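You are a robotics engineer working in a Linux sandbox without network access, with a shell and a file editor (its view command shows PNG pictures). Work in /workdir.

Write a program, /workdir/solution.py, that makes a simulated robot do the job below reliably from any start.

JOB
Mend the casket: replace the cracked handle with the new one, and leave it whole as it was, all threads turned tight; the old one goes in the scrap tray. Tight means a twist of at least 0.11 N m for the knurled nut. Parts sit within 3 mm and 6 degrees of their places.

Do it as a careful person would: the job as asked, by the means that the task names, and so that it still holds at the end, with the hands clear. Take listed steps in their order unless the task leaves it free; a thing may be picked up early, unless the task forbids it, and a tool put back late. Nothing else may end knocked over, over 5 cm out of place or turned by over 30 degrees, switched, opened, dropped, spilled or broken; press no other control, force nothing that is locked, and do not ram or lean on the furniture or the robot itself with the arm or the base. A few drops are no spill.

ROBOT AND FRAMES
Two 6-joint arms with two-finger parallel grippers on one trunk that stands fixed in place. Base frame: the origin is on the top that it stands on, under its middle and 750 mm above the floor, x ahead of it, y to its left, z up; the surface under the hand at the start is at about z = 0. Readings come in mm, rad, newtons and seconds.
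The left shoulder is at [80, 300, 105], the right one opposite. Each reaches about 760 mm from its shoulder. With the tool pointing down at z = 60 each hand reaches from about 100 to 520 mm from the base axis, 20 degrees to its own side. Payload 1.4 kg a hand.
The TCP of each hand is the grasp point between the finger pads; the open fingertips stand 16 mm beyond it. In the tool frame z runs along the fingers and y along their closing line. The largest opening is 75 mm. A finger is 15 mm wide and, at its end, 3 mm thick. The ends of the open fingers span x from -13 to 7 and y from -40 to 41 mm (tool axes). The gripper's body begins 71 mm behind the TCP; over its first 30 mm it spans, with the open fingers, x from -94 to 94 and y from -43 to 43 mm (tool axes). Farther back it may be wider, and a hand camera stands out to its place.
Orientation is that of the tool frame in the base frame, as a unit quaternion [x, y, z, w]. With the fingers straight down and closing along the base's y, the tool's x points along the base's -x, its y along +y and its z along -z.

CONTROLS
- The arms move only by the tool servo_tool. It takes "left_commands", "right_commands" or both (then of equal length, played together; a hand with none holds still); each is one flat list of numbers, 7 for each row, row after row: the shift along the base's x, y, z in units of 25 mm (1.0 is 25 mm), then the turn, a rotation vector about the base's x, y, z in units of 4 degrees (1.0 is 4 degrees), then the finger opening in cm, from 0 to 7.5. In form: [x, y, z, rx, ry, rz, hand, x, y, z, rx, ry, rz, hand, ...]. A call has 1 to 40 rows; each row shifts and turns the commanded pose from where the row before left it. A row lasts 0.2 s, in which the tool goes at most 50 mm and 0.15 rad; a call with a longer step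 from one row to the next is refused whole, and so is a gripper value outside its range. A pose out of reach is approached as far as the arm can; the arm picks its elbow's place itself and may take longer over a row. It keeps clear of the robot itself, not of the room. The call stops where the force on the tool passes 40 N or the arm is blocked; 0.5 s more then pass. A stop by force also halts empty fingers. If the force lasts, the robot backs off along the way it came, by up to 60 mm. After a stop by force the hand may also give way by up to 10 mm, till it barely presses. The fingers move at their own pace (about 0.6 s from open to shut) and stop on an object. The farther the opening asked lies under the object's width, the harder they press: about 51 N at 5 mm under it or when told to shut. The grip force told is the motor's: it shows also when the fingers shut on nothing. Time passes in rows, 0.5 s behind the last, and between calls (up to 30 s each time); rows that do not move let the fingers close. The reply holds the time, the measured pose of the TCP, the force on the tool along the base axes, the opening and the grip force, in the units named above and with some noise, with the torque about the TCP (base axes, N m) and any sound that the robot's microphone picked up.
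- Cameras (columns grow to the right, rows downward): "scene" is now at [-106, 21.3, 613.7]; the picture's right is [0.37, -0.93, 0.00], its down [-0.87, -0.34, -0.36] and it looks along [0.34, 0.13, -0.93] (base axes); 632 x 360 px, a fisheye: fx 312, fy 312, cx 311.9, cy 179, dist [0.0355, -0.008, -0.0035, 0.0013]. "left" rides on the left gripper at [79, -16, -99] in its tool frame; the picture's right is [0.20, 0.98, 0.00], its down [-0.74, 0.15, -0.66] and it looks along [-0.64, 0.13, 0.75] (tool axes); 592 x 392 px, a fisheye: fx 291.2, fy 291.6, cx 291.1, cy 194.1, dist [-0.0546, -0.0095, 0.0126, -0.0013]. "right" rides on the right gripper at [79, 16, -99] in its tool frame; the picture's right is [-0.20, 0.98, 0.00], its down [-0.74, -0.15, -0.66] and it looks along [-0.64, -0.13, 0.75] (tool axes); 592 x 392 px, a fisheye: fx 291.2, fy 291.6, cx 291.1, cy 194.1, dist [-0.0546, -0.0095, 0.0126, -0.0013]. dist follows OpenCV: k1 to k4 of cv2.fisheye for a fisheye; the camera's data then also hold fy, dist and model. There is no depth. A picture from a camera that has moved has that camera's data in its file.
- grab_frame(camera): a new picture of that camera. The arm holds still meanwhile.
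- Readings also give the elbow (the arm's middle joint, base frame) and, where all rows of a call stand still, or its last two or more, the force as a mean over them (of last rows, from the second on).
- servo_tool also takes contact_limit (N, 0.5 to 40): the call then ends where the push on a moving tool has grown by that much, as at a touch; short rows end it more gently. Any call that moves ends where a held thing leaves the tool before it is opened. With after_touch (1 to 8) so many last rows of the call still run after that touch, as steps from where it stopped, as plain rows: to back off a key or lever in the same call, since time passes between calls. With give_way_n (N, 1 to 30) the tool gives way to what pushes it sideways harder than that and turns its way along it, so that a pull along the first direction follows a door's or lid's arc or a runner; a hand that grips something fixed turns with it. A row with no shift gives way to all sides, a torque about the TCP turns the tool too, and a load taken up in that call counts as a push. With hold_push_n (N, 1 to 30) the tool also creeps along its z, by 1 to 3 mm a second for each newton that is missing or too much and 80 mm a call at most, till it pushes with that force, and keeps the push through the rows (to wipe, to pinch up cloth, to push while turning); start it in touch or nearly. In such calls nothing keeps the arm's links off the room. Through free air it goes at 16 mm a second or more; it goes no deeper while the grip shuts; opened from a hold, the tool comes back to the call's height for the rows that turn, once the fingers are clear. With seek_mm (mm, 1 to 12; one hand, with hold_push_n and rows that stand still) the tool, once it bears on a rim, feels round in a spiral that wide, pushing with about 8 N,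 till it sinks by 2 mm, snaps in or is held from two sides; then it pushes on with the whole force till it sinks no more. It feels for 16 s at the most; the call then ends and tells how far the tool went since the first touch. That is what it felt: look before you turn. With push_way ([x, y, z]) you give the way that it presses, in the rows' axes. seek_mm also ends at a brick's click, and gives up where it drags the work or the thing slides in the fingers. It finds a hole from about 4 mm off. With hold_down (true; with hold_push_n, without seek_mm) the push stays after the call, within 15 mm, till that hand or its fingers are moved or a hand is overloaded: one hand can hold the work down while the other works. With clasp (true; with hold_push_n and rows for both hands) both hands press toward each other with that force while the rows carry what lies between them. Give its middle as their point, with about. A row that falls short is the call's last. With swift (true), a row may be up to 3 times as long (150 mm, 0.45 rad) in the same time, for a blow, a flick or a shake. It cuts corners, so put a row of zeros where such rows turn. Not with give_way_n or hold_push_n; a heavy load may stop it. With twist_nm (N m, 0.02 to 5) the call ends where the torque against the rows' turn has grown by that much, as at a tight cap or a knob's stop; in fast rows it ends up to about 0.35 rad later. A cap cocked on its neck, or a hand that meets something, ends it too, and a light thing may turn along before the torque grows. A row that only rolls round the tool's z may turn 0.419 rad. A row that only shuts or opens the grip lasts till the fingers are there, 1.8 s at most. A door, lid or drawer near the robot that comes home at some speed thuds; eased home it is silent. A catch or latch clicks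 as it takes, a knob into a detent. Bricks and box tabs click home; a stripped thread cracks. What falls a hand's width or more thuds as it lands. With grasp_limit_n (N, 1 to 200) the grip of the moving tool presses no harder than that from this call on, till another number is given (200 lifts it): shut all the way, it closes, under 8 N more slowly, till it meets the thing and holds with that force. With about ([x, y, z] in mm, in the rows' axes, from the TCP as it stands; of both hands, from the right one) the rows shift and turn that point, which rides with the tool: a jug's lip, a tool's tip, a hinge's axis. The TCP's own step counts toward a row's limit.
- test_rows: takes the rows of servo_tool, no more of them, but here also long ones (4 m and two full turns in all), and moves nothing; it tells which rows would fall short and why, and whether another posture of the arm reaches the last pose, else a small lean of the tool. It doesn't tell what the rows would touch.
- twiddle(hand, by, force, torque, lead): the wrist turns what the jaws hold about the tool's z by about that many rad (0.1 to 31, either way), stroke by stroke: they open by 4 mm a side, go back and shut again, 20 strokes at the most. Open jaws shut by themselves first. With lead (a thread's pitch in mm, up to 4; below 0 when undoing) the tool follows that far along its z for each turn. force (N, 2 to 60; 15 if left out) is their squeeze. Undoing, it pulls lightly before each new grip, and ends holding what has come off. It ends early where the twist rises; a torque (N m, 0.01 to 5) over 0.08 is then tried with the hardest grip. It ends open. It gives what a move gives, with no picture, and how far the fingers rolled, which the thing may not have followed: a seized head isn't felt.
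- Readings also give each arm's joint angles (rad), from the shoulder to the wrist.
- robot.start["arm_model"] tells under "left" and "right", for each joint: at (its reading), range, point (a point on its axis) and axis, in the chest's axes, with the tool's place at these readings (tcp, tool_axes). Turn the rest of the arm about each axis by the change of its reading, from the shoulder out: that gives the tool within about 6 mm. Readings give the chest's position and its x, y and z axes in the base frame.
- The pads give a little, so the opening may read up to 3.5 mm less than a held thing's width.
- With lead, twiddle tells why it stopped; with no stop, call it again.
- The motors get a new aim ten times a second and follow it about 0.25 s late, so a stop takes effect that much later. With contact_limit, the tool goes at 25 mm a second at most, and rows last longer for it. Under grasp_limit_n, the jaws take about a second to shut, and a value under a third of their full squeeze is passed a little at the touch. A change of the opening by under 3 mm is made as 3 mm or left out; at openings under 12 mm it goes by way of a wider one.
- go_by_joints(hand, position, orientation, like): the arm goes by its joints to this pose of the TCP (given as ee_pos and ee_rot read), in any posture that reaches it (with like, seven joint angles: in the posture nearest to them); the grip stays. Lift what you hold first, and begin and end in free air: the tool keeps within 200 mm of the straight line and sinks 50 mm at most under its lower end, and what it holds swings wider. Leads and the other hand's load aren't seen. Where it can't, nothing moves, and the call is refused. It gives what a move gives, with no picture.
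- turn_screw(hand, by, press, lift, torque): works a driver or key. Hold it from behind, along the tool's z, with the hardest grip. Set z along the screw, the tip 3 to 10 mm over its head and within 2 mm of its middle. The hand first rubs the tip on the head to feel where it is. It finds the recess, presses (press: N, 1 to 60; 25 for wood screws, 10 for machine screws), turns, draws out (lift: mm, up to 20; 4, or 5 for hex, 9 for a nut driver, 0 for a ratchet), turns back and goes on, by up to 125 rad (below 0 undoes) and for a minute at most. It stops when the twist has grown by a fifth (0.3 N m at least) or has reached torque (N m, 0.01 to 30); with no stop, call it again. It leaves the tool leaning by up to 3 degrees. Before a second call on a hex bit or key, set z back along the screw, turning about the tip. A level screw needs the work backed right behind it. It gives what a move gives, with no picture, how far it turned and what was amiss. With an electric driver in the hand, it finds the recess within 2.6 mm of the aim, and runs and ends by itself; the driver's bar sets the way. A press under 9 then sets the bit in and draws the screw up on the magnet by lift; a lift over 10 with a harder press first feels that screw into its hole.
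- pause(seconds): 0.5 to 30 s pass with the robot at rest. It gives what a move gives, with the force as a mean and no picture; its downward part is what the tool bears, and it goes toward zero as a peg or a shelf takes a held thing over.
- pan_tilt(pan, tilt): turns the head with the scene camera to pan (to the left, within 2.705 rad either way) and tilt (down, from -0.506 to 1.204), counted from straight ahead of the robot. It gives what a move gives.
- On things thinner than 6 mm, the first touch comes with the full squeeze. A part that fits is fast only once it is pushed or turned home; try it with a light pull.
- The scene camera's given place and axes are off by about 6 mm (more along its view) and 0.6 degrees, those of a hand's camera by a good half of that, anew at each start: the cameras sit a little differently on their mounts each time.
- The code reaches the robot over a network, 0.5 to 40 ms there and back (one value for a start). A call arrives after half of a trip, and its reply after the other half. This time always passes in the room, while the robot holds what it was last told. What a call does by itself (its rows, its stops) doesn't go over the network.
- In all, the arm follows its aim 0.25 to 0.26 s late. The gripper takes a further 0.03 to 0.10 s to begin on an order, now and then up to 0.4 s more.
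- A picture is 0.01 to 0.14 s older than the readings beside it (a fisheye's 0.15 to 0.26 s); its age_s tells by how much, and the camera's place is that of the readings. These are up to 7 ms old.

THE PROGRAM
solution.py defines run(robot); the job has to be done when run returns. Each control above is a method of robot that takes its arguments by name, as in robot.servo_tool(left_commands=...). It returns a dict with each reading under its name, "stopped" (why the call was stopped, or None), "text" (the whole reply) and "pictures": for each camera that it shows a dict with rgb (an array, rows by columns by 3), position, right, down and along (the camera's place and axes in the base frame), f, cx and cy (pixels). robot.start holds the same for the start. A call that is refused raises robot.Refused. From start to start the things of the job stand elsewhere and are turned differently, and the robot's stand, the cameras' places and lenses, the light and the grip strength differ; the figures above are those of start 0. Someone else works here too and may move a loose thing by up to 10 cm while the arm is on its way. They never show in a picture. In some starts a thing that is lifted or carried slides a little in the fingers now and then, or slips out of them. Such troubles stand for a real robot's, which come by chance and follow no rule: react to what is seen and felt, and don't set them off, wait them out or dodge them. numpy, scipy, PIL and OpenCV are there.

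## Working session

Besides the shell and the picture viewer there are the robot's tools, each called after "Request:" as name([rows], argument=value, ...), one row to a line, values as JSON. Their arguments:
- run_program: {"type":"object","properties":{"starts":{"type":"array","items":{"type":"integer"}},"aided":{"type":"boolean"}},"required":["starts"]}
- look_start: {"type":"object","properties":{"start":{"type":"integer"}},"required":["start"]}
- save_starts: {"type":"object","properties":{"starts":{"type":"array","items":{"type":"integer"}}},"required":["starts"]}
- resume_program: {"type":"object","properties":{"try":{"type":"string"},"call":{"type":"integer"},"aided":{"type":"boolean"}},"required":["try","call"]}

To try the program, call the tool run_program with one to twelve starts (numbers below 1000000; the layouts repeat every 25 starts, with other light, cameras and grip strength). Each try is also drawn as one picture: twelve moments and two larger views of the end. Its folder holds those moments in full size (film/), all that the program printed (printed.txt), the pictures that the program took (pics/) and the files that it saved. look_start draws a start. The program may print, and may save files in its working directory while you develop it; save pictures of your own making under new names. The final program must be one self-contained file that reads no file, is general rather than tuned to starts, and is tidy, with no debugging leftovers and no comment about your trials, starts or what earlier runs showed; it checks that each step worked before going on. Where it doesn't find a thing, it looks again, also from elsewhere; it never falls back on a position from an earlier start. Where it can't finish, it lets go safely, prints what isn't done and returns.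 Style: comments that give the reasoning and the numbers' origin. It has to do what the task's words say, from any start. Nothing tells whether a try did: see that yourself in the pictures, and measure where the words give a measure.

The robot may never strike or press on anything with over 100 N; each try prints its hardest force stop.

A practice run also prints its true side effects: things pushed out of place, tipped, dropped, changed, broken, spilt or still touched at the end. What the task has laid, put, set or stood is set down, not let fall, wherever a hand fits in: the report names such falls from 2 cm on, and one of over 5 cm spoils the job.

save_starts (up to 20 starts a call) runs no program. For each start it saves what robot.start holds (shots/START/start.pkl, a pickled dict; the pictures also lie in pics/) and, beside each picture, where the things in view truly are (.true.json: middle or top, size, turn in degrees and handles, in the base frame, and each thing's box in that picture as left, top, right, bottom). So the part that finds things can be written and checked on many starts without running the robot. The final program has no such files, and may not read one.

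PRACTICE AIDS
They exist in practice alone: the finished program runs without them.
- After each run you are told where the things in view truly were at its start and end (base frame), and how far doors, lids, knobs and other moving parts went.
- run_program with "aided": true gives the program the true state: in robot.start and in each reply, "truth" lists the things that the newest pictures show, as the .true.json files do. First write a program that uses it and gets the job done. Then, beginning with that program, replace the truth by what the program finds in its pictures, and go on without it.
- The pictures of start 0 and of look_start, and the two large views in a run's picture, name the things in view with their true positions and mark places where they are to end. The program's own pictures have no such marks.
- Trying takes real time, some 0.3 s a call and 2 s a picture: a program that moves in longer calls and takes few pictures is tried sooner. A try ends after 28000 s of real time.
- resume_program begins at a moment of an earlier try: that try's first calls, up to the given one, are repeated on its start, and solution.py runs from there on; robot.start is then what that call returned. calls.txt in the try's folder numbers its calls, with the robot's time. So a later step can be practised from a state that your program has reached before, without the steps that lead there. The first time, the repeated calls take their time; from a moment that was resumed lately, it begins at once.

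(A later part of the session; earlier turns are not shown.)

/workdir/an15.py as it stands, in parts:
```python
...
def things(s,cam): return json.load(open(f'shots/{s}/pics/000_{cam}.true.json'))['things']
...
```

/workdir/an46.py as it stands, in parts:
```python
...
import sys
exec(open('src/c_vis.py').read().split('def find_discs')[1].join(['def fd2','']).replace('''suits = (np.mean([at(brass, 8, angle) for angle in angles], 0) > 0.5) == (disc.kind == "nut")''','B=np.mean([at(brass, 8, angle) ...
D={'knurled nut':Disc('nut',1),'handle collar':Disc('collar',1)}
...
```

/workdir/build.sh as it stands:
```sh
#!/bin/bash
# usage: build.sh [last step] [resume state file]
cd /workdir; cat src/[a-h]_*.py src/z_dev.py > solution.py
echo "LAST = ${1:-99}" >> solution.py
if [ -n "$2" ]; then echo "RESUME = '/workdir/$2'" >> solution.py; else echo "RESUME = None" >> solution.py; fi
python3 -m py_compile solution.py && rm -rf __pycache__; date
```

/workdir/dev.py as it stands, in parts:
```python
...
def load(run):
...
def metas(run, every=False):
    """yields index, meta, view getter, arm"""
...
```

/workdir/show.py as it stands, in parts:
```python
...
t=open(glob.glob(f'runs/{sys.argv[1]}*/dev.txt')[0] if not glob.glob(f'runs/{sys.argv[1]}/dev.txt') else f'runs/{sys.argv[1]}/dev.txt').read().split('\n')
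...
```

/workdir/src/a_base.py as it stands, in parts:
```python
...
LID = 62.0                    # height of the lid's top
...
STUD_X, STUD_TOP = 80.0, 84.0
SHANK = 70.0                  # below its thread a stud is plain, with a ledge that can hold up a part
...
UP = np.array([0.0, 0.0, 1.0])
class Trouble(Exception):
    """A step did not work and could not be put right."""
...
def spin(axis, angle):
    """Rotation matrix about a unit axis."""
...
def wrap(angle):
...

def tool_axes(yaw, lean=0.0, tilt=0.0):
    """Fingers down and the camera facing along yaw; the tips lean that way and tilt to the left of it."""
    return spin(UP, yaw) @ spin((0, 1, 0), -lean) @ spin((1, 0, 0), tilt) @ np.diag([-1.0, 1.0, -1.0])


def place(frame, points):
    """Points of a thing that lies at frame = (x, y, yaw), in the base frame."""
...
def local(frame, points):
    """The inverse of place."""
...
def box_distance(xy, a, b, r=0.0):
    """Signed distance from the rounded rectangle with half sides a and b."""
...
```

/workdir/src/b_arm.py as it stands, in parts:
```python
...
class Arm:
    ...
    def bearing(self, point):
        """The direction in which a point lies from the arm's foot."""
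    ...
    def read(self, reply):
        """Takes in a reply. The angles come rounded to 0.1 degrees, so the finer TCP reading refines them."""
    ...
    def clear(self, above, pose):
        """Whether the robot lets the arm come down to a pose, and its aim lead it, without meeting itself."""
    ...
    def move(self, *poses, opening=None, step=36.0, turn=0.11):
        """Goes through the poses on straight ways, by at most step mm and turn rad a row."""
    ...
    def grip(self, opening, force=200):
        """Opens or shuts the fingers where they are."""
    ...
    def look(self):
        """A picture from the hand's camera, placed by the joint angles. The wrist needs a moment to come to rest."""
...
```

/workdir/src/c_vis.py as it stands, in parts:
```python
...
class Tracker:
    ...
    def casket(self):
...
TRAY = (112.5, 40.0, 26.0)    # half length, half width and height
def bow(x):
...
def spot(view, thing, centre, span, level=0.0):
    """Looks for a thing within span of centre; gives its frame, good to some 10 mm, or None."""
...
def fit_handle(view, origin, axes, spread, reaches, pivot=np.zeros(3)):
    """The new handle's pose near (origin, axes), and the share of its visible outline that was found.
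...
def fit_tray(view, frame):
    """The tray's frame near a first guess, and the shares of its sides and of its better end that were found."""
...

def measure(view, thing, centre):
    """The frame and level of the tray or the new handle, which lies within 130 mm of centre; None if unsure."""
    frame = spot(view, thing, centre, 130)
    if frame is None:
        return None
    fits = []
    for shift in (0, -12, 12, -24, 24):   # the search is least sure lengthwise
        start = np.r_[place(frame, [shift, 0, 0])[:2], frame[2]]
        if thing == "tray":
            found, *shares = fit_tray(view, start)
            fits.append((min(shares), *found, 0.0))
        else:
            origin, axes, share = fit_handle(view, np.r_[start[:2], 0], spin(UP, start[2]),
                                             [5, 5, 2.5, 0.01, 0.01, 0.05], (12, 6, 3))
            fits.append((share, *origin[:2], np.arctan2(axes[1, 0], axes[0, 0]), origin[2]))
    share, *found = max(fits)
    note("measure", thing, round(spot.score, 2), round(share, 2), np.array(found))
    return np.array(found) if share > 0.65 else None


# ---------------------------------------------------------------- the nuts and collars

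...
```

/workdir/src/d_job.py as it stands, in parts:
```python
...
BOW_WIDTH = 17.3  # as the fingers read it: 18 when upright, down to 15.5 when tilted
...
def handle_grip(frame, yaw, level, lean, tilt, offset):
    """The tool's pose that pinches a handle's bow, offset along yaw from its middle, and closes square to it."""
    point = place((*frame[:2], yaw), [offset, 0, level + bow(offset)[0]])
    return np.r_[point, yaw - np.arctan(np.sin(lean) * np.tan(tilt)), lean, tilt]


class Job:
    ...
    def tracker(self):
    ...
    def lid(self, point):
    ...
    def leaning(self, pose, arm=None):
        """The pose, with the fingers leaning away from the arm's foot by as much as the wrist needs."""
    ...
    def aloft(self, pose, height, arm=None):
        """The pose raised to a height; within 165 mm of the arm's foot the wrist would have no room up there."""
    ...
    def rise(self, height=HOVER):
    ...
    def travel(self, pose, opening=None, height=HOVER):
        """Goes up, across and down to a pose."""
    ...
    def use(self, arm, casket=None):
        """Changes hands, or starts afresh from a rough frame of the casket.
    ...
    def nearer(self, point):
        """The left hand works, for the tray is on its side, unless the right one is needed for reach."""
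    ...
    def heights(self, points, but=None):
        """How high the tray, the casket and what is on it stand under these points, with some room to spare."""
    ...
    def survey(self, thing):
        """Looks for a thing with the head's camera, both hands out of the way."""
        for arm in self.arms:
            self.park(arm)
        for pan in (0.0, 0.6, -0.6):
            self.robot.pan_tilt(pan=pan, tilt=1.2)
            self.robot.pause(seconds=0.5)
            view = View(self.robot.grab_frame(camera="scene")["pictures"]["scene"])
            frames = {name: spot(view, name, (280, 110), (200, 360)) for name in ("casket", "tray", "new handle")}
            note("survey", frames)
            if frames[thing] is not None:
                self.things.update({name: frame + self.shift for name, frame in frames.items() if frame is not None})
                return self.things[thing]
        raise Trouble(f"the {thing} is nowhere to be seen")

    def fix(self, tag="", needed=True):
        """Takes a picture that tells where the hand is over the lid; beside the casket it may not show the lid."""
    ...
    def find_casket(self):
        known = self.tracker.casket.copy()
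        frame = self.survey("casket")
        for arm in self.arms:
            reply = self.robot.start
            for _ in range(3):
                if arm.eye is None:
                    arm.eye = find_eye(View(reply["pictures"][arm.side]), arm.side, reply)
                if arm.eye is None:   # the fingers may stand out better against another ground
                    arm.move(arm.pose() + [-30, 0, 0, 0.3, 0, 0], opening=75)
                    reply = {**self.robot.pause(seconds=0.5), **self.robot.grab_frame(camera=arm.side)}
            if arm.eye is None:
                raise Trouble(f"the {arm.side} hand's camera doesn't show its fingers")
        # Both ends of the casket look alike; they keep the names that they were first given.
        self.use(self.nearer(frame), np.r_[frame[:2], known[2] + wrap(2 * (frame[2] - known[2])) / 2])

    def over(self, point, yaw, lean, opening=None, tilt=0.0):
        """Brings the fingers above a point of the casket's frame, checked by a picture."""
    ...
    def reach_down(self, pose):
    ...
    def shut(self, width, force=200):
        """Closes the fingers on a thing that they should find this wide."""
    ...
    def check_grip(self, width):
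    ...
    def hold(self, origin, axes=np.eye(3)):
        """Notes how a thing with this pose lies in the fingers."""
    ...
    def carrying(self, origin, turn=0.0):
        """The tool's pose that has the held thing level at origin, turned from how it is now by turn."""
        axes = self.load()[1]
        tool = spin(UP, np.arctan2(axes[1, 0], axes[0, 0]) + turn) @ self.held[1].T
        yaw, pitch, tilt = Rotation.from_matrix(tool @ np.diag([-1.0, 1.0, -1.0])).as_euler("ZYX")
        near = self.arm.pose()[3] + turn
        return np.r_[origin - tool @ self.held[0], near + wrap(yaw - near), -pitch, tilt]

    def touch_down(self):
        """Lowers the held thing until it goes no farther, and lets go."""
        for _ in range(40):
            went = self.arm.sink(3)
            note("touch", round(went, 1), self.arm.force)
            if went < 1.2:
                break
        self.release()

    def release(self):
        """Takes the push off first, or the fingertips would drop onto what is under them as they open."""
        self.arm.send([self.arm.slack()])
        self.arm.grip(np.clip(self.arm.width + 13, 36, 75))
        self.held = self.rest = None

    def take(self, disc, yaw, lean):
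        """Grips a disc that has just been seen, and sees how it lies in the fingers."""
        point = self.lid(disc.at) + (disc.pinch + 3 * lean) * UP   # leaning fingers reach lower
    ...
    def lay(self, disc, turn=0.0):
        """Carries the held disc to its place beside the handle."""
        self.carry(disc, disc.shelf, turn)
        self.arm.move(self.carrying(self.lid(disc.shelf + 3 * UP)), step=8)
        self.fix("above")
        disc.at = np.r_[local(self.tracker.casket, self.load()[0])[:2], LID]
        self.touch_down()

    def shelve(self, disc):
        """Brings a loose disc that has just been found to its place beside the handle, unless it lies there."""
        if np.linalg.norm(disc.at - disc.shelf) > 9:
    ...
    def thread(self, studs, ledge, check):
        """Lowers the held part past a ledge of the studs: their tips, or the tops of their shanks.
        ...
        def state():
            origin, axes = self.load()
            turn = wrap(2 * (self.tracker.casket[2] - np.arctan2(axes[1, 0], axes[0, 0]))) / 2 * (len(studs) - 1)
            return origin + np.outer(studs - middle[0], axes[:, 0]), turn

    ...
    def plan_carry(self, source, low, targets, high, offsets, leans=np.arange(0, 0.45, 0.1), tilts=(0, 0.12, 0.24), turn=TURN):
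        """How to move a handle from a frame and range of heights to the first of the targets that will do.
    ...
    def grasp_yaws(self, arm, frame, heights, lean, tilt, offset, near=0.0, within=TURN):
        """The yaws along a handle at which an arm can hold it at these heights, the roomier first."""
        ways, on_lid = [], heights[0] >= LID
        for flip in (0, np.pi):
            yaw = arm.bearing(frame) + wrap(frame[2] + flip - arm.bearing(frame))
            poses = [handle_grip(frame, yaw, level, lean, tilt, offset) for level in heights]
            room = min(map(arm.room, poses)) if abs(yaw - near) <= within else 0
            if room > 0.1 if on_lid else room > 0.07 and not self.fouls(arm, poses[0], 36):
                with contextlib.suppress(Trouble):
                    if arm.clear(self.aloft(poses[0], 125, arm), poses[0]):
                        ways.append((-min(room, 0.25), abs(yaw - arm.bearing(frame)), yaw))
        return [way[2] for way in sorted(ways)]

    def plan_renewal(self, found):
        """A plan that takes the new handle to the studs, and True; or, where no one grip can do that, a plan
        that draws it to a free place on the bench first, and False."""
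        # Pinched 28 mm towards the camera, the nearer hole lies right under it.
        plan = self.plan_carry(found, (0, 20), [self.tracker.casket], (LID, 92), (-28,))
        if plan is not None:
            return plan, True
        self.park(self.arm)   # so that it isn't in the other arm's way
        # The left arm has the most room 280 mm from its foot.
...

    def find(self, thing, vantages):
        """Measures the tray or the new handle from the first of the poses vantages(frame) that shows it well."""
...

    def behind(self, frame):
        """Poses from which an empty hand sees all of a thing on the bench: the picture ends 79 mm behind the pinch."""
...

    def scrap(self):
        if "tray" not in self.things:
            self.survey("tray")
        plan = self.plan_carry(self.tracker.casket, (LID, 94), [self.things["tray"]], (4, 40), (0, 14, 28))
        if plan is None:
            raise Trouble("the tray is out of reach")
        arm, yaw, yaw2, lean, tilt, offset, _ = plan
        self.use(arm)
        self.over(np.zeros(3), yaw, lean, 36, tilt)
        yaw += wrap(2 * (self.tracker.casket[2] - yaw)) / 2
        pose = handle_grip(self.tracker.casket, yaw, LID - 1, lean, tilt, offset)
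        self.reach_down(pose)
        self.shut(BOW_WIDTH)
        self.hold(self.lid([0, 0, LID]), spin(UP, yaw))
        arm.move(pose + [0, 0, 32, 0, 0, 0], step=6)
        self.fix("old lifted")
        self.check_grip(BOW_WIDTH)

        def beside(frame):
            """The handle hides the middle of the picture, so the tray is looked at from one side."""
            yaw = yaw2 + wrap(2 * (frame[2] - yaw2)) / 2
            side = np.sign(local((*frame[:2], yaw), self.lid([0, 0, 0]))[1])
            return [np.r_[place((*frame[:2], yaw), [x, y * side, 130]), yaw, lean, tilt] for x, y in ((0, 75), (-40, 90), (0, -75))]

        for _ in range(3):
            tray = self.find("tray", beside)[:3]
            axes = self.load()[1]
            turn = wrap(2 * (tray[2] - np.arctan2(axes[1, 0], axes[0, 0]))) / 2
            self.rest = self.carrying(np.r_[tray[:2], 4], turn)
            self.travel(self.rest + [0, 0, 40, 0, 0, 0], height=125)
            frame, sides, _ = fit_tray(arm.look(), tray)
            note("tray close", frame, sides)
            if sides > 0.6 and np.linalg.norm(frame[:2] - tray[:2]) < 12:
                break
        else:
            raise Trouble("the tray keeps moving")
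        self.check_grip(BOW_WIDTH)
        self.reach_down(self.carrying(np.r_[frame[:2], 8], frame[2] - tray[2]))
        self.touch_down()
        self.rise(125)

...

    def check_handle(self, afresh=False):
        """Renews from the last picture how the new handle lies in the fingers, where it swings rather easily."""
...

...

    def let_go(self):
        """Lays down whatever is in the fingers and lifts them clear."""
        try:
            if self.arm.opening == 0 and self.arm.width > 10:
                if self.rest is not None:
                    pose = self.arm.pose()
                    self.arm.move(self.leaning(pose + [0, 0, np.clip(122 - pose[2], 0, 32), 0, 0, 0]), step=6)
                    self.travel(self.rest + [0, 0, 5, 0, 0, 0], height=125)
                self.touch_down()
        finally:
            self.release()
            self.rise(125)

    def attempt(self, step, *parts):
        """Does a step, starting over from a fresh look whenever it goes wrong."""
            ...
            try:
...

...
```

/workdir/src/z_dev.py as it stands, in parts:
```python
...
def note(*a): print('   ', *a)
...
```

Request:
resume_program(try="024_start7", call=222, aided=true)

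```text
start 7: the program ran to its end; ended at 493 s after 504 calls; force stops 0; side effects: none; picture: runs/027_start7/film.png
truly, at the start (base frame, mm): green casket middle [332.0, 116.0, 42.0], turned -84.0 degrees; new handle middle [154.0, 261.0, 18.0], turned -100.0 degrees; handle collar middle [325.0, 196.0, 71.0], turned -84.0 degrees; knurled nut middle [325.0, 196.0, 81.0], turned -84.0 degrees; knurled nut middle [342.0, 36.0, 81.0], turned -84.0 degrees; cracked handle middle [333.0, 116.0, 79.0], turned -84.0 degrees; scrap tray top [245.0, 417.0, 4.0], turned -90.0 degrees; red box bag middle [395.0, -330.0, 56.0], turned -90.0 degrees; corner guard middle [352.0, -138.0, 21.0], turned 180.0 degrees; leaflet middle [576.0, 199.0, 133.0], turned -79.0 degrees; corner guard middle [292.0, -138.0, 21.0], turned 180.0 degrees; leather rosette middle [417.0, -105.0, 27.0], turned -90.0 degrees; scrap tray middle [245.0, 417.0, 13.0], turned -90.0 degrees; peg board middle [357.0, -105.0, 15.0], turned -90.0 degrees; leaflet middle [639.0, -330.0, 133.0], turned -90.0 degrees; corner guard middle [352.0, -72.0, 21.0], turned 90.0 degrees
truly, at the end (base frame, mm): green casket middle [330.0, 117.0, 42.0], turned -84.0 degrees; new handle middle [332.0, 118.0, 80.0], turned -84.0 degrees; handle collar middle [289.0, 165.0, 66.0], turned -83.0 degrees; handle collar middle [299.0, 65.0, 66.0], turned -84.0 degrees; knurled nut middle [362.0, 174.0, 69.0], turned -95.0 degrees; knurled nut middle [373.0, 74.0, 69.0], turned -99.0 degrees; cracked handle middle [243.0, 418.0, 22.0], turned 1.0 degrees; red box bag middle [395.0, -330.0, 56.0], turned -90.0 degrees; corner guard middle [352.0, -72.0, 21.0], turned 90.0 degrees;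 corner guard middle [292.0, -72.0, 21.0], turned 90.0 degrees; leaflet middle [576.0, 199.0, 133.0], turned -79.0 degrees; peg board middle [357.0, -105.0, 15.0], turned -90.0 degrees; leather rosette middle [417.0, -105.0, 27.0], turned -90.0 degrees; corner guard middle [352.0, -138.0, 21.0], turned 180.0 degrees; corner guard middle [292.0, -138.0, 21.0], turned 180.0 degrees; scrap tray middle [245.0, 417.0, 13.0], turned -90.0 degrees
== step 6 done at call 726
real 124 cpu 19 calls 505
```

```bash
cd /workdir && python3 show.py 027_start7 0 6 | grep -v "sink\|nudge" | head -14; python3 - <<'E'
from dev import *
log=load('027_start7'); k=0
for i,(n,kw,r) in enumerate(log):
    if n=='servo_tool':
        T={t['name']:t for t in r.get('truth',[]) if 'centre' in t}
        s=[(k[:8],T[k]['centre'],T[k]['yaw'],T[k]['tilt']) for k in('new handle',) if k in T]
        print(i,len(kw['left_commands'])//7,r['left_ee_pos'],r['left_gripper_width'],r['left_ft_force'],s); k+=1
    if k>16: break
E
```

```text
 measure new handle 0.95 0.82 [151.85 262.98 1.4 1.96]
 plan 0 [1.4 1.4 -0.3 0.45 46. ] [208.98 193.44 1.4 ]
 measure new handle 0.72 0.88 [148.55 264.95 1.4 3. ]
 touch 3.1 [-2.9 0.5 1.6]
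 touch 1.5 [-1.1 1.1 5.3]
 touch -0.4 [-2.7 -0.7 5.7]
 measure new handle 0.97 0.89 [221.28 186.29 1.78 1.21]
 plan 0 [-1.36 -1.47 0. 0. -28. ] [329.7 120.13 -1.47]
 measure new handle 0.95 0.88 [221.34 187.74 1.78 -0.09]
 in hand [-27.15 0.1 23.39] [0.61 0.12 -0.31] 0.84 [-1.23 -0.22 -0.11]
667 t422 handle over (487 8 3 2) [-27.6 0.1 120.3] w 17.9 F [-5.8 2.9 -2.7] Mz 0.05 c330,117,42 -84.0 0 new[-1 1 116]-84/1
 in hand [-26.76 0.04 22.41] [-0.63 0.61 -0.35] 0.84 [-0.21 -0.56 1.21]
670 t425 lining up (534 15 1 2) [-26.8 1.8 108.6] w 17.9 F [-1.1 0. 0.9] Mz 0.03 c330,117,42 -84.0 0 new[-1 3 105]-84/1
 in hand [-26.81 -0.27 22.34] [-0.09 0.47 -0.12] 0.79 [0.04 0.99 -0.28]
3 6 [158.6, 255.9, 146.1] 74.9 [1.3, 0.0, 2.8] [('new hand', [154.0, 261.0, 18.0], -100.0, 0)]
45 9 [293.8, 405.2, 180.7] 74.9 [-3.8, -3.1, -2.6] [('new hand', [154.0, 261.0, 18.0], -100.0, 0)]
404 17 [169.0, 307.3, 69.0] 60.1 [0.5, 1.5, 2.5] [('new hand', [154.0, 261.0, 18.0], -100.0, 0)]
407 1 [168.3, 307.9, 68.2] 40.0 [0.2, 0.0, 2.7] [('new hand', [154.0, 261.0, 18.0], -100.0, 0)]
408 7 [164.8, 309.4, 24.3] 40.0 [1.6, -1.1, 5.2] [('new hand', [154.0, 261.0, 18.0], -100.0, 0)]
409 2 [169.8, 310.9, 24.8] 40.0 [-1.5, -1.5, 0.3] [('new hand', [154.0, 261.0, 18.0], -100.0, 0)]
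410 2 [166.4, 310.9, 24.4] 40.0 [0.4, -2.1, 2.0] [('new hand', [154.0, 261.0, 18.0], -100.0, 0)]
411 1 [165.9, 310.8, 24.6] 15.9 [-0.3, -0.9, 2.7] [('new hand', [169.0, 261.0, 19.0], -79.0, 2)]
412 15 [230.9, 240.7, 29.9] 15.9 [-5.4, 1.8, 0.1] [('new hand', [234.0, 194.0, 22.0], -79.0, 1)]
413 3 [229.5, 240.1, 26.7] 15.9 [-2.9, 0.5, 1.6] [('new hand', [233.0, 193.0, 19.0], -79.0, 3)]
414 3 [228.8, 239.6, 24.9] 15.9 [-3.7, 0.7, 2.2] [('new hand', [232.0, 193.0, 18.0], -78.0, 3)]
415 1 [228.8, 239.6, 24.9] 15.9 [-1.3, 0.5, 3.4] [('new hand', [232.0, 193.0, 18.0], -78.0, 4)]
416 1 [228.6, 239.4, 24.8] 15.9 [-1.0, 0.8, 4.2] [('new hand', [232.0, 193.0, 18.0], -78.0, 4)]
417 1 [228.2, 239.1, 24.9] 15.9 [-2.3, -0.1, 4.4] [('new hand', [232.0, 192.0, 18.0], -78.0, 4)]
418 1 [227.3, 238.4, 24.6] 15.9 [-2.6, 0.1, 4.7] [('new hand', [231.0, 191.0, 18.0], -78.0, 4)]
419 1 [227.2, 238.1, 24.7] 15.9 [-1.1, 1.1, 5.3] [('new hand', [231.0, 191.0, 18.0], -78.0, 5)]
420 3 [225.6, 237.2, 24.9] 15.9 [-2.0, 0.6, 4.1] [('new hand', [230.0, 190.0, 19.0], -78.0, 5)]
```

```bash
cd /workdir && python3 - <<'E'
p='src/d_job.py'; s=open(p).read()
def rep(a,b,n=1):
    global s
    assert s.count(a)==n,(a,s.count(a)); s=s.replace(a,b)
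rep("""    return np.r_[point, yaw - np.arctan(np.sin(lean) * np.tan(tilt)), lean, tilt]
""","""    fall = (bow(offset - 4)[0] - bow(offset + 4)[0]) / 8
    return np.r_[point, yaw - np.arctan((np.sin(lean) + fall * np.cos(lean)) * np.tan(tilt)), lean, tilt]
""")
open(p,'w').write(s)
E
./build.sh 6 runs/024_start7/state5.pkl
```

```text
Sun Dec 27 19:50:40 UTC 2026
```

Request:
resume_program(try="024_start7", call=222, aided=true)

```text
start 7: the program ran to its end; ended at 531 s after 479 calls; force stops 0; side effects: none; picture: runs/028_start7/film.png
truly, at the start (base frame, mm): green casket middle [332.0, 116.0, 42.0], turned -84.0 degrees; new handle middle [154.0, 261.0, 18.0], turned -100.0 degrees; handle collar middle [325.0, 196.0, 71.0], turned -84.0 degrees; knurled nut middle [325.0, 196.0, 81.0], turned -84.0 degrees; knurled nut middle [342.0, 36.0, 81.0], turned -84.0 degrees; cracked handle middle [333.0, 116.0, 79.0], turned -84.0 degrees; scrap tray top [245.0, 417.0, 4.0], turned -90.0 degrees; red box bag middle [395.0, -330.0, 56.0], turned -90.0 degrees; corner guard middle [352.0, -138.0, 21.0], turned 180.0 degrees; leaflet middle [576.0, 199.0, 133.0], turned -79.0 degrees; corner guard middle [292.0, -138.0, 21.0], turned 180.0 degrees; leather rosette middle [417.0, -105.0, 27.0], turned -90.0 degrees; scrap tray middle [245.0, 417.0, 13.0], turned -90.0 degrees; peg board middle [357.0, -105.0, 15.0], turned -90.0 degrees; leaflet middle [639.0, -330.0, 133.0], turned -90.0 degrees; corner guard middle [352.0, -72.0, 21.0], turned 90.0 degrees
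truly, at the end (base frame, mm): green casket middle [330.0, 117.0, 42.0], turned -84.0 degrees; new handle middle [332.0, 117.0, 80.0], turned -85.0 degrees; handle collar middle [289.0, 165.0, 66.0], turned -83.0 degrees; handle collar middle [299.0, 65.0, 66.0], turned -84.0 degrees; knurled nut middle [362.0, 174.0, 69.0], turned -95.0 degrees; knurled nut middle [373.0, 74.0, 69.0], turned -99.0 degrees; cracked handle middle [243.0, 418.0, 22.0], turned 1.0 degrees; red box bag middle [395.0, -330.0, 56.0], turned -90.0 degrees; corner guard middle [352.0, -72.0, 21.0], turned 90.0 degrees; corner guard middle [292.0, -72.0, 21.0], turned 90.0 degrees; leaflet middle [576.0, 199.0, 133.0], turned -79.0 degrees; peg board middle [357.0, -105.0, 15.0], turned -90.0 degrees; leather rosette middle [417.0, -105.0, 27.0], turned -90.0 degrees; corner guard middle [352.0, -138.0, 21.0], turned 180.0 degrees; corner guard middle [292.0, -138.0, 21.0], turned 180.0 degrees; scrap tray middle [245.0, 417.0, 13.0], turned -90.0 degrees
== step 6 done at call 701
real 146 cpu 18 calls 480
```

```bash
cd /workdir && cat > an49.py <<'E'
from dev import *
import sys
log=load(sys.argv[1]); k=0
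for i,(n,kw,r) in enumerate(log):
    if n=='servo_tool' and i>=int(sys.argv[2]):
        T={t['name']:t for t in r.get('truth',[]) if 'centre' in t}
        s=[(k[:8],*T[k]['centre'],T[k]['yaw'],T[k]['tilt']) for k in sys.argv[4:] if k in T]; side=list(kw)[0].split('_')[0]
        print(i,side[0],len(kw[side+'_commands'])//7,r[side+'_ee_pos'],r[side+'_gripper_width'],r[side+'_ft_force'],s); k+=1
    if k>=int(sys.argv[3]): break
E
python3 show.py 028_start7 0 6 | grep -v "sink\|nudge" | head -12; python3 an49.py 028_start7 0 14 'new handle'
```

```text
 measure new handle 0.95 0.83 [151.45 263.5 1.4 2.04]
 plan 0 [1.4 1.4 -0.3 0.3 46. ] [208.57 193.95 1.4 ]
 measure new handle 0.73 0.86 [149.06 265.26 1.41 5.04]
 touch 2.4 [-2.7 0.2 0.5]
 touch 2.3 [-3.4 -0.3 0.5]
 touch 1.7 [-2.3 -0.5 5.1]
 touch -0.3 [-1.7 -0.2 4.4]
 measure new handle 0.82 0.95 [207.96 188.05 1.5 3.25]
 plan 0 [-1.64 -1.47 0. 0. -28. ] [329.7 120.13 -1.47]
 measure new handle 0.99 0.91 [208.14 187.09 1.51 0.57]
 in hand [-26.25 0.06 23.51] [0.55 -0.23 -0.25] 0.85 [-1.34 1.28 -0.18]
616 t417 handle over (532 9 3 2) [-29.7 -1. 118. ] w 17.9 F [-5.6 2.8 -3.6] Mz -0.03 c330,117,42 -84.0 0 new[-4 1 113]-83/1
3 l 6 [159.1, 255.8, 145.9] 74.9 [1.5, -0.1, 2.9] [('new hand', 154.0, 261.0, 18.0, -100.0, 0)]
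46 l 9 [293.9, 405.4, 180.1] 74.9 [-3.0, -2.6, -3.7] [('new hand', 154.0, 261.0, 18.0, -100.0, 0)]
354 l 14 [167.3, 307.7, 67.5] 60.1 [0.5, -1.7, 1.4] [('new hand', 154.0, 261.0, 18.0, -100.0, 0)]
357 l 1 [167.3, 308.5, 66.0] 40.0 [0.3, -1.6, 1.1] [('new hand', 154.0, 261.0, 18.0, -100.0, 0)]
358 l 6 [164.5, 309.4, 28.1] 40.0 [-0.5, -1.2, 1.1] [('new hand', 154.0, 261.0, 18.0, -100.0, 0)]
359 l 1 [164.6, 309.4, 27.5] 16.4 [-0.4, -0.6, 2.9] [('new hand', 154.0, 261.0, 18.0, -97.0, 0)]
360 l 15 [228.7, 237.5, 34.8] 16.4 [-3.5, 0.2, -0.3] [('new hand', 219.0, 193.0, 23.0, -96.0, 1)]
361 l 3 [227.8, 237.3, 32.3] 16.4 [-2.7, 0.2, 0.5] [('new hand', 219.0, 192.0, 20.0, -95.0, 1)]
362 l 3 [226.7, 237.7, 30.0] 16.4 [-3.4, -0.3, 0.5] [('new hand', 217.0, 192.0, 19.0, -95.0, 1)]
363 l 3 [225.9, 237.9, 28.5] 16.4 [-2.7, -0.1, 2.1] [('new hand', 217.0, 192.0, 18.0, -95.0, 1)]
364 l 1 [226.0, 237.9, 28.4] 16.4 [-1.1, 0.0, 2.4] [('new hand', 217.0, 192.0, 18.0, -95.0, 2)]
365 l 1 [225.8, 237.7, 28.4] 16.4 [-2.2, 0.0, 4.3] [('new hand', 217.0, 192.0, 18.0, -95.0, 2)]
366 l 1 [224.1, 236.3, 28.0] 16.4 [-2.1, 0.4, 5.0] [('new hand', 215.0, 190.0, 18.0, -94.0, 2)]
367 l 1 [224.0, 236.2, 28.0] 16.4 [-2.0, 0.0, 4.9] [('new hand', 215.0, 190.0, 18.0, -94.0, 2)]
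```

```bash
cd /workdir && cat an42.py; python3 an42.py 024 | cut -c1-250; for r in runs/024_start1*; do grep -A1 "handle over" $r/dev.txt | grep "in hand" | sed 's/  */ /g'; done
```

```text
import sys,glob,re,pickle,numpy as np
for d in sorted(sum((glob.glob(f'runs/{p}*') for p in sys.argv[1:]),[])):
    try: log=pickle.load(open(d+'/log.pkl','rb'))
    except Exception: continue
    last={}; ev=[]
    for i,(n,kw,r) in enumerate(log):
        ee=np.array(r['left_ee_pos']) if 'left_ee_pos' in r else None
        if n in('grab_frame','start'):
            for t in r.get('truth',[]):
                if 'centre' in t and t['name'] in('new handle','scrap tray','green casket','cracked handle'):
                    c=np.array(t['centre'])
                    if t['name'] in last and np.linalg.norm(c-last[t['name']][1])>12 and not any(10<log[k][2].get('left_gripper_width',75)<20 for k in range(last[t['name']][0],i+1)):
                        ev.append((last[t['name']][0],i,t['name'],(c-last[t['name']][1]).round().tolist()))
                    last[t['name']]=(i,c)
    sl=[]
    for l in (open(d+'/dev.txt') if glob.glob(d+'/dev.txt') else []):
        m=re.match(r'\s+in hand \[\s*(\S+)\s+(\S+)\s+(\S+)\s*\] \[\S+\]$',l)
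        if m: sl.append(np.hypot(float(m[1]),float(m[2])))
    print(d[5:],ev,'max disc slide',np.round(max(sl),1) if sl else '')
024_start100 [] max disc slide 1.4
024_start101 [] max disc slide 0.5
024_start111 [] max disc slide 0.4
024_start114 [] max disc slide 0.7
024_start115 [] max disc slide 0.4
024_start116 [] max disc slide 0.6
024_start117 [] max disc slide 0.4
024_start118 [] max disc slide 0.9
024_start119 [] max disc slide 0.6
024_start122 [] max disc slide 0.6
024_start124 [(199, 204, 'new handle', [85.0, -11.0, 0.0])] max disc slide 0.5
024_start7 [] max disc slide 
 in hand [-26.64 0.45 23.28] [ 0.7 0.06 -0.49] 0.9 [-0.21 0.5 0.97]
 in hand [-24.34 -0.28 29.18] [ 0.52 14.54 -0.09] 0.83 [-0.66 -0.39 1.16]
 in hand [-25.34 0.44 23.98] [-0.79 6.58 -0.86] 0.83 [-1.34 -0.31 0.76]
 in hand [-25.59 -0.28 22.88] [ 1.63 5.48 -0.39] 0.87 [-0.38 -0.12 1.33]
 in hand [-26.58 0.35 23.38] [ 0.11 0.41 -0.85] 0.93 [-0.24 -0.39 1.23]
 in hand [-28.42 -0.22 21.8 ] [ 1.14 0.58 -0.11] 0.85 [-0.15 -0.06 1.58]
 in hand [-25.76 -0.04 22.44] [ 0.64 -0.25 0.53] 0.88 [-0.28 -0.09 2.22]
 in hand [-28.33 -0. 21.65] [ 2.07 0.54 -0.35] 0.85 [-0.32 0.57 0.56]
 in hand [-23.7 -0.43 24.56] [1.13 5.62 0.43] 0.89 [-0.62 -0.22 1.68]
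 in hand [-28.95 -0.17 21.54] [ 0.5 0.3 -0.36] 0.79 [-0.25 -0.31 0.79]
 in hand [-24.44 -0.34 25.84] [ 1.09 5.6 -0.23] 0.93 [-0.54 -0.33 1.67]
```

```bash
cd /workdir && cat > an50.py <<'E'
from dev import *
import sys
for run in sys.argv[1:]:
    out=[]; prev=None
    for i,m,v,a in metas(run):
        if m['tag']=='old lifted' and prev:
            vv=prev[2]; c=prev[1]['casket']
            for lev in (0,LID):
                f=spot(vv,'cracked handle',c,130,lev); out.append(f"old@{lev:.0f} {spot.score:.2f} {None if f is None else local(c,np.r_[f[:2],0])[:2].round()}")
        if m['tag']=='over': prev=(i,m,v())
        if m['tag']=='handle left':
            vv=v(); c=m['casket']
            for dz in (0,-8):
                o,ax,sh=fit_handle(vv,place(c,[0,0,LID+dz]),spin(UP,c[2]),[2,2,4,.02,.05,.02],(6,3))
                out.append(f"new {sh:.2f} {(local(c,o+np.outer([-80,80],ax[:,0]))-[[-80,0,LID],[80,0,LID]]).ravel().round(1)}" if dz==0 else f"{sh:.2f} {o[2]:.1f}")
    print(run[9:],*out,sep=' | ')
E
python3 an50.py $(ls runs | grep -E '^024_start1|^021_start(20|23|102|105|106|108|112|113)')
```

```text
102 | old@0 0.85 [66. 10.] | old@62 0.75 [ 5. -3.] | new 0.77 [-0.1 -0.4 -0.7 -0.1 -0.7 -0.7] | 0.77 61.3
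105 | old@0 0.88 [-74. -11.] | old@62 0.80 [-15.   1.] | new 0.80 [ 0.4 -0.8 -0.7  0.4 -0.7 -1. ] | 0.80 61.2
106 | old@0 0.88 [81.  9.] | old@62 0.78 [ 6. -2.] | new 0.80 [ 0.6  0.6 -1.9  0.6  0.4 -0.9] | 0.80 60.6
108 | old@0 0.89 [72.  7.] | old@62 0.75 [7. 0.] | new 0.78 [ 0.6  0.2 -0.1  0.6 -0.4 -0.5] | 0.78 61.7
112 | old@0 0.84 [-81.  -9.] | old@62 0.74 [-6.  3.] | new 0.75 [-1.  -0.9 -0.8 -1.  -0.7 -0.1] | 0.76 61.5
113 | old@0 0.86 [-75.  -6.] | old@62 0.82 [-15.  -3.] | new 0.78 [ 0.   0.7 -0.5  0.  -0.4  0. ] | 0.78 61.7
20 | old@0 0.85 [87.  8.] | old@62 0.76 [0. 0.] | new 0.64 [ 1.1  0.7 -1.5  1.  -0.2 -0.3] | 0.62 61.1
23 | old@0 0.81 [76.  4.] | old@62 0.80 [9. 1.] | new 0.83 [ 0.6 -0.8  0.1  0.6  0.8 -0.8] | 0.71 62.1
100 | old@0 0.88 [-75. -10.] | old@62 0.82 [-15.  -1.] | new 0.78 [-0.5 -0.8 -0.3 -0.5 -0.6 -0.2] | 0.77 61.7
101 | old@0 0.83 [83.  9.] | old@62 0.75 [19. -0.] | new 0.66 [ 0.8  0.8 -0.   0.8  0.6 -0.2] | 0.61 62.9
111 | old@0 0.81 [45.  8.] | old@62 0.68 [27. -0.] | new 0.76 [ 1.3 -0.3 -1.2  1.3  0.7 -0.9] | 0.76 61.1
114 | old@0 0.84 [67. 10.] | old@62 0.73 [12.  3.] | new 0.74 [ 0.4 -0.6 -0.6  0.4  0.4 -1.1] | 0.73 61.1
115 | old@0 0.88 [75. 12.] | old@62 0.73 [ 4. -1.] | new 0.80 [ 0.4  0.8 -0.6  0.4 -0.3 -0.6] | 0.81 61.4
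116 | old@0 0.77 [68. 13.] | old@62 0.59 [ 4. -2.] | new 0.82 [-0.3 -0.1  0.3 -0.3 -0.7 -0.3] | 0.82 62.0
117 | old@0 0.87 [66. 11.] | old@62 0.78 [ 6. -2.] | new 0.78 [ 0.5  0.3 -2.2  0.5  0.8 -0.9] | 0.78 60.4
118 | old@0 0.89 [-74.  -4.] | old@62 0.81 [-13.  -1.] | new 0.77 [ 0.3 -0.8 -0.7  0.3  0.4 -1.1] | 0.77 61.1
119 | old@0 0.86 [67. 10.] | old@62 0.81 [ 6. -1.] | new 0.78 [ 0.9 -0.4 -0.7  0.9  1.  -0.9] | 0.78 61.2
122 | old@0 0.87 [-74.  -9.] | old@62 0.74 [-6.  2.] | new 0.82 [-0.7 -0.6 -0.6 -0.7 -0.8 -1.9] | 0.83 60.8
124 | old@0 0.89 [74. 10.] | old@62 0.80 [6. 2.] | new 0.76 [-0.2  0.5 -0.5 -0.2  0.9 -0.4] | 0.76 61.6
```

```bash
cd /workdir && python3 - <<'E'
p='src/c_vis.py'; s=open(p).read()
def rep(a,b,n=1):
    global s
    assert s.count(a)==n,(a,s.count(a)); s=s.replace(a,b)
a=s.index("def measure("); b=s.index("# ---------------------------------------------------------------- the nuts and collars")
s=s[:a]+'''def measure(view, thing, centre, level):
    """The frame and level of the tray or a handle that lies within 130 mm of centre at about that level, or None."""
    frame = spot(view, thing, centre, 130, level)
    if frame is None or thing == "cracked handle":   # which only has to fit the open fingers and the tray
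        return None if frame is None else np.r_[frame, level]
    # On the lid, a handle may well be propped up by a stud.
    spread = [5, 5, 8, 0.05, 0.1, 0.05] if level else [5, 5, 2.5, 0.01, 0.01, 0.05]
    fits = []
    for shift in (0, -12, 12, -24, 24):   # the search is least sure lengthwise
        start = np.r_[place(frame, [shift, 0, 0])[:2], frame[2]]
        if thing == "tray":
            found, *shares = fit_tray(view, start)
            fits.append((min(shares), *found, 0.0))
        else:
            origin, axes, share = fit_handle(view, np.r_[start[:2], level], spin(UP, start[2]), spread, (12, 6, 3))
            fits.append((share, *origin[:2], heading(axes), origin[2]))
    share, *found = max(fits)
    note("measure", thing, level, round(spot.score, 2), round(share, 2), np.array(found))
    return np.array(found) if share > 0.6 else None


'''+s[b:]
open(p,'w').write(s)

p='src/a_base.py'; s=open(p).read()
rep('''def tool_axes(''','''def align(angle):
    """The least turn that lines up two things whose ends are alike and whose yaws differ by angle."""
    return wrap(2 * angle) / 2


def heading(axes):
    return np.arctan2(axes[1, 0], axes[0, 0])


def tool_axes(''')
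open(p,'w').write(s)

p='src/d_job.py'; s=open(p).read()
rep("known[2] + wrap(2 * (frame[2] - known[2])) / 2","known[2] + align(frame[2] - known[2])")
rep("""        axes = self.load()[1]
        tool = spin(UP, np.arctan2(axes[1, 0], axes[0, 0]) + turn) @ self.held[1].T
""","""        tool = spin(UP, heading(self.load()[1]) + turn) @ self.held[1].T
""")
rep("turn = wrap(2 * (self.tracker.casket[2] - np.arctan2(axes[1, 0], axes[0, 0]))) / 2 * (len(studs) - 1)","turn = align(self.tracker.casket[2] - heading(axes)) * (len(studs) - 1)")
rep('''    def touch_down(self):
        """Lowers the held thing until it goes no farther, and lets go."""
''','''    def touch_down(self):
        """Lowers the held thing until it goes no farther."""
''')
rep('''            if went < 1.2:
                break
        self.release()
''','''            if went < 1.2:
                break
        if self.arm.width < 8:
            raise Trouble("a part has slipped out of the fingers")

    def put_down(self):
        """Lifts what is in the fingers clear of the studs, and lowers it at the place meant for that."""
        pose = self.arm.pose()
        self.arm.move(self.leaning(pose + [0, 0, np.clip(122 - pose[2], 0, 32), 0, 0, 0]), step=6)
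        self.travel(self.rest + [0, 0, 5, 0, 0, 0], height=125)
        self.touch_down()
''')
rep('''        disc.at = np.r_[local(self.tracker.casket, self.load()[0])[:2], LID]
        self.touch_down()
''','''        disc.at = np.r_[local(self.tracker.casket, self.load()[0])[:2], LID]
        self.touch_down()
        self.release()
''')
rep('''        self.touch_down()
        collar.at = collar.seat.copy()
''','''        self.touch_down()
        self.release()
        collar.at = collar.seat.copy()
''')
a=s.index("    def find(self, thing"); b=s.index("    def behind(")
s=s[:a]+'''    def glance(self, thing):
        """Measures the tray or a handle near its last known place in a new picture; None if it doesn't show there."""
        view = self.arm.look()
        for level in (0,) if thing == "tray" else (LID, 0):
            found = measure(view, thing, self.things[thing], level)
            if found is not None and (level == 0 or box_distance(local(self.tracker.casket, found[:3]), 112, 60) < -15):
                self.things[thing] = found[:3]
                return found
        return None

    def find(self, thing, vantages):
        """Measures the tray or a handle from the first of the poses vantages(frame) that shows it well."""
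        for afresh in (False, True):
            if afresh or thing not in self.things:
                self.rise(135)
                self.survey(thing)
            for pose in vantages(self.things[thing]):
                self.travel(pose, 75 if self.held is None else None, 125)
                found = self.glance(thing)
                if found is not None:
                    return found
        raise Trouble(f"the {thing} can't be made out")

'''+s[b:]
rep('''            frames = {name: spot(view, name, (280, 110), (200, 360)) for name in ("casket", "tray", "new handle")}
''','''            frames = {name: spot(view, name, (280, 110), (200, 360)) for name in {thing, "tray", "new handle"}}
''')
a=s.index("    def scrap(self):"); b=s.index("    def check_handle(")
s=s[:a]+'''    def scrap(self):
        """Lays the cracked handle in the tray. It is looked for only if an earlier go has failed to."""
        if "tray" not in self.things:
            self.survey("tray")
        if "cracked handle" in self.things:
            found = self.find("cracked handle", self.behind)
            ends = local(self.things["tray"], place(found, [[-80, 0, 0], [80, 0, 0]]))
            if box_distance(ends, *TRAY[:2]).max() < 0:
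                return
            found[3] -= 5   # its height is only roughly known, and the pads are long
        else:
            self.over(np.zeros(3), self.arm.bearing(self.tracker.casket), 0, 36)
            found = np.r_[self.tracker.casket, LID - 1]
        self.things["cracked handle"] = found[:3]
        plan = self.plan_carry(found, (found[3], found[3] + 32), [self.things["tray"]], (4, 40), (0, 14, 28))
        if plan is None:
            raise Trouble("the cracked handle or the tray is out of reach")
        if plan[0] is not self.arm:
            self.use(plan[0])
            self.scrap()
            return
        arm, yaw, yaw2, lean, tilt, offset, tray = plan
        pose = handle_grip(found, yaw, found[3], lean, tilt, offset)
        self.travel(pose + [0, 0, 24, 0, 0, 0], 44, 125)
        self.reach_down(pose)
        self.shut(BOW_WIDTH)
        self.hold(np.r_[found[:2], found[3]], spin(UP, yaw))
        self.rest = self.carrying(np.r_[tray[:2], TRAY[2]], yaw2 - yaw)
        arm.move(pose + [0, 0, 33, 0, 0, 0], step=6)
        self.check_grip(BOW_WIDTH)

        def beside(frame):
            """The handle hides the middle of the picture, so the tray is looked at from one side."""
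            yaw = yaw2 + align(frame[2] - yaw2)
            side = np.sign(local((*frame[:2], yaw), self.lid([0, 0, 0]))[1])
            return [np.r_[place((*frame[:2], yaw), [x, y * side, 130]), yaw, lean, tilt] for x, y in ((0, 75), (-40, 90), (0, -75))]

        for _ in range(3):
            tray = self.find("tray", beside)[:3]
            self.check_grip(BOW_WIDTH)
            self.travel(self.carrying(np.r_[tray[:2], 44], align(tray[2] - heading(self.load()[1]))), height=125)
            frame, sides, _ = fit_tray(arm.look(), tray)
            note("tray close", frame, sides)
            if sides > 0.6 and np.linalg.norm(frame[:2] - tray[:2]) < 12:
                break
        else:
            raise Trouble("the tray keeps moving")
        self.check_grip(BOW_WIDTH)
        self.things["cracked handle"] = self.things["tray"] = frame
        self.reach_down(self.carrying(np.r_[frame[:2], 8], frame[2] - tray[2]))
        self.touch_down()
        note("scrapped at", self.load()[0])
        if self.load()[0][2] > 15:   # halfway between the tray's floor and its rim
            raise Trouble("the cracked handle hasn't gone into the tray")
        self.release()
        self.rise(125)

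    def take_new(self):
        """Grips the new handle. Gives the turn that lines it up with the studs, or None if it was only moved."""
        found = self.find("new handle", self.behind)
        for _ in range(4):
            (arm, yaw, yaw2, lean, tilt, offset, target), direct = self.plan_renewal(found)
            if arm is not self.arm:
                self.use(arm)
                found = self.find("new handle", self.behind)
                continue
            # A last look from just above it, for it may have been moved meanwhile.
            self.travel(handle_grip(found, yaw, found[3] + 58 - bow(offset)[0], lean, tilt, offset), 60, 125)
            before, found = found, self.glance("new handle")
            if found is None:
                found = self.find("new handle", self.behind)
            elif np.linalg.norm(found[:2] - before[:2]) < 15 and abs(align(found[2] - yaw)) < 0.15:
                break
        else:
            raise Trouble("the new handle keeps moving")
        turn, yaw = yaw2 - yaw, yaw + align(found[2] - yaw)
        arm.grip(40)
        self.reach_down(handle_grip(found, yaw, found[3], lean, tilt, offset))
        self.hold(np.r_[found[:2], found[3]], spin(UP, yaw))
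        self.shut(BOW_WIDTH)
        if direct:
            self.things["bench"], self.rest = found[:3], self.carrying(self.load()[0])
            self.view = arm.look()
            self.check_handle(True)
            return yaw2 - yaw
        self.things["new handle"] = target
        if found[3] > LID / 2:
            self.rest = self.carrying(np.r_[target[:2], 12], turn)
            self.put_down()
        else:
            arm.move(self.carrying(self.load()[0] + 6 * UP), self.carrying(np.r_[target[:2], found[3] + 5]), step=8)
            self.touch_down()
        self.release()
        return None

    def renew(self):
        """Lowers the new handle over both studs."""
        self.use(self.nearer(self.tracker.casket))
        for _ in range(4):
            turn = self.take_new()
            if turn is not None:
                break
        else:
            raise Trouble("the new handle stays out of reach")
        arm, pose = self.arm, self.arm.pose()
        lifted = self.aloft(pose, 122)
        lifted[2] += 120 * np.linalg.norm(lifted[4:] - pose[4:])   # leaning farther dips one end
        arm.move(self.leaning(pose + [0, 0, 25, 0, 0, 0]), step=10)
        self.check_grip(BOW_WIDTH)
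        arm.move(self.leaning(lifted), self.carrying(self.lid([0, 0, 95]), turn))
        self.fix("handle over")
        self.check_handle(True)
        studs = np.array([-STUD_X, STUD_X])
        for ledge in (STUD_TOP, SHANK):
            self.thread(studs, ledge, self.check_handle)
        arm.move(self.carrying(self.lid([0, 0, LID + 1])), step=3)
        self.touch_down()
        self.release()
        self.rise()
        self.fix("handle left")
        self.things["new handle"] = self.tracker.casket.copy()
        origin, axes, share = fit_handle(self.view, self.lid(LID * UP), spin(UP, self.tracker.casket[2]),
                                         [2, 2, 4, 0.02, 0.05, 0.02], (6, 3))
        error = origin + np.outer(studs, axes[:, 0]) - self.lid(np.c_[studs, [0, 0], [LID, LID]])
        note("seated", share, error.ravel())
        if share < 0.5 or np.abs(error).max() > 4:   # halfway up to the studs' ledges
            raise Trouble("the new handle doesn't lie flat on the lid, over its studs")

'''+s[b:]
rep('''        # Pinched 28 mm towards the camera, the nearer hole lies right under it.
        plan = self.plan_carry(found, (0, 20), [self.tracker.casket], (LID, 92), (-28,))
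        if plan is not None:
            return plan, True
''','''        if found[3] > LID / 2:   # it lies askew on the lid: set down on the bench, it is level again
            plan = self.plan_carry(found, (LID, 92), [self.things["bench"]], (0, 20), (0, -28, 28))
            if plan is None:
                raise Trouble("the new handle is out of reach")
            return plan, False
        # Pinched 28 mm towards the camera, the nearer hole lies right under it.
        plan = self.plan_carry(found, (0, 20), [self.tracker.casket], (LID, 92), (-28,))
        if plan is not None:
            return plan, True
''')
rep("on_lid = [], heights[0] >= LID","on_lid = [], heights[0] > LID / 2")
a=s.index("    def let_go(self):"); b=s.index("    def attempt(")
s=s[:a]+'''    def let_go(self):
        """Lays down whatever is in the fingers and lifts them clear."""
        try:
            if self.arm.opening == 0 and self.arm.width > 8:
                if self.rest is None or self.lost:
                    self.touch_down()
                else:
                    self.put_down()
        finally:
            self.release()
            self.rise(125)

'''+s[b:]
open(p,'w').write(s)
E
grep -n "wrap(2" src/*.py; grep -n "touch_down()" src/d_job.py
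```

```text
src/a_base.py:44:    return wrap(2 * angle) / 2
src/z_dev.py:20:        f = [*c[0]['centre'][:2], T.casket[2] + wrap(2 * (np.radians(c[0]['yaw']) - T.casket[2])) / 2]
304:        self.touch_down()
331:        self.touch_down()
565:        self.touch_down()
708:        self.touch_down()
749:            self.touch_down()
774:        self.touch_down()
812:                    self.touch_down()
```

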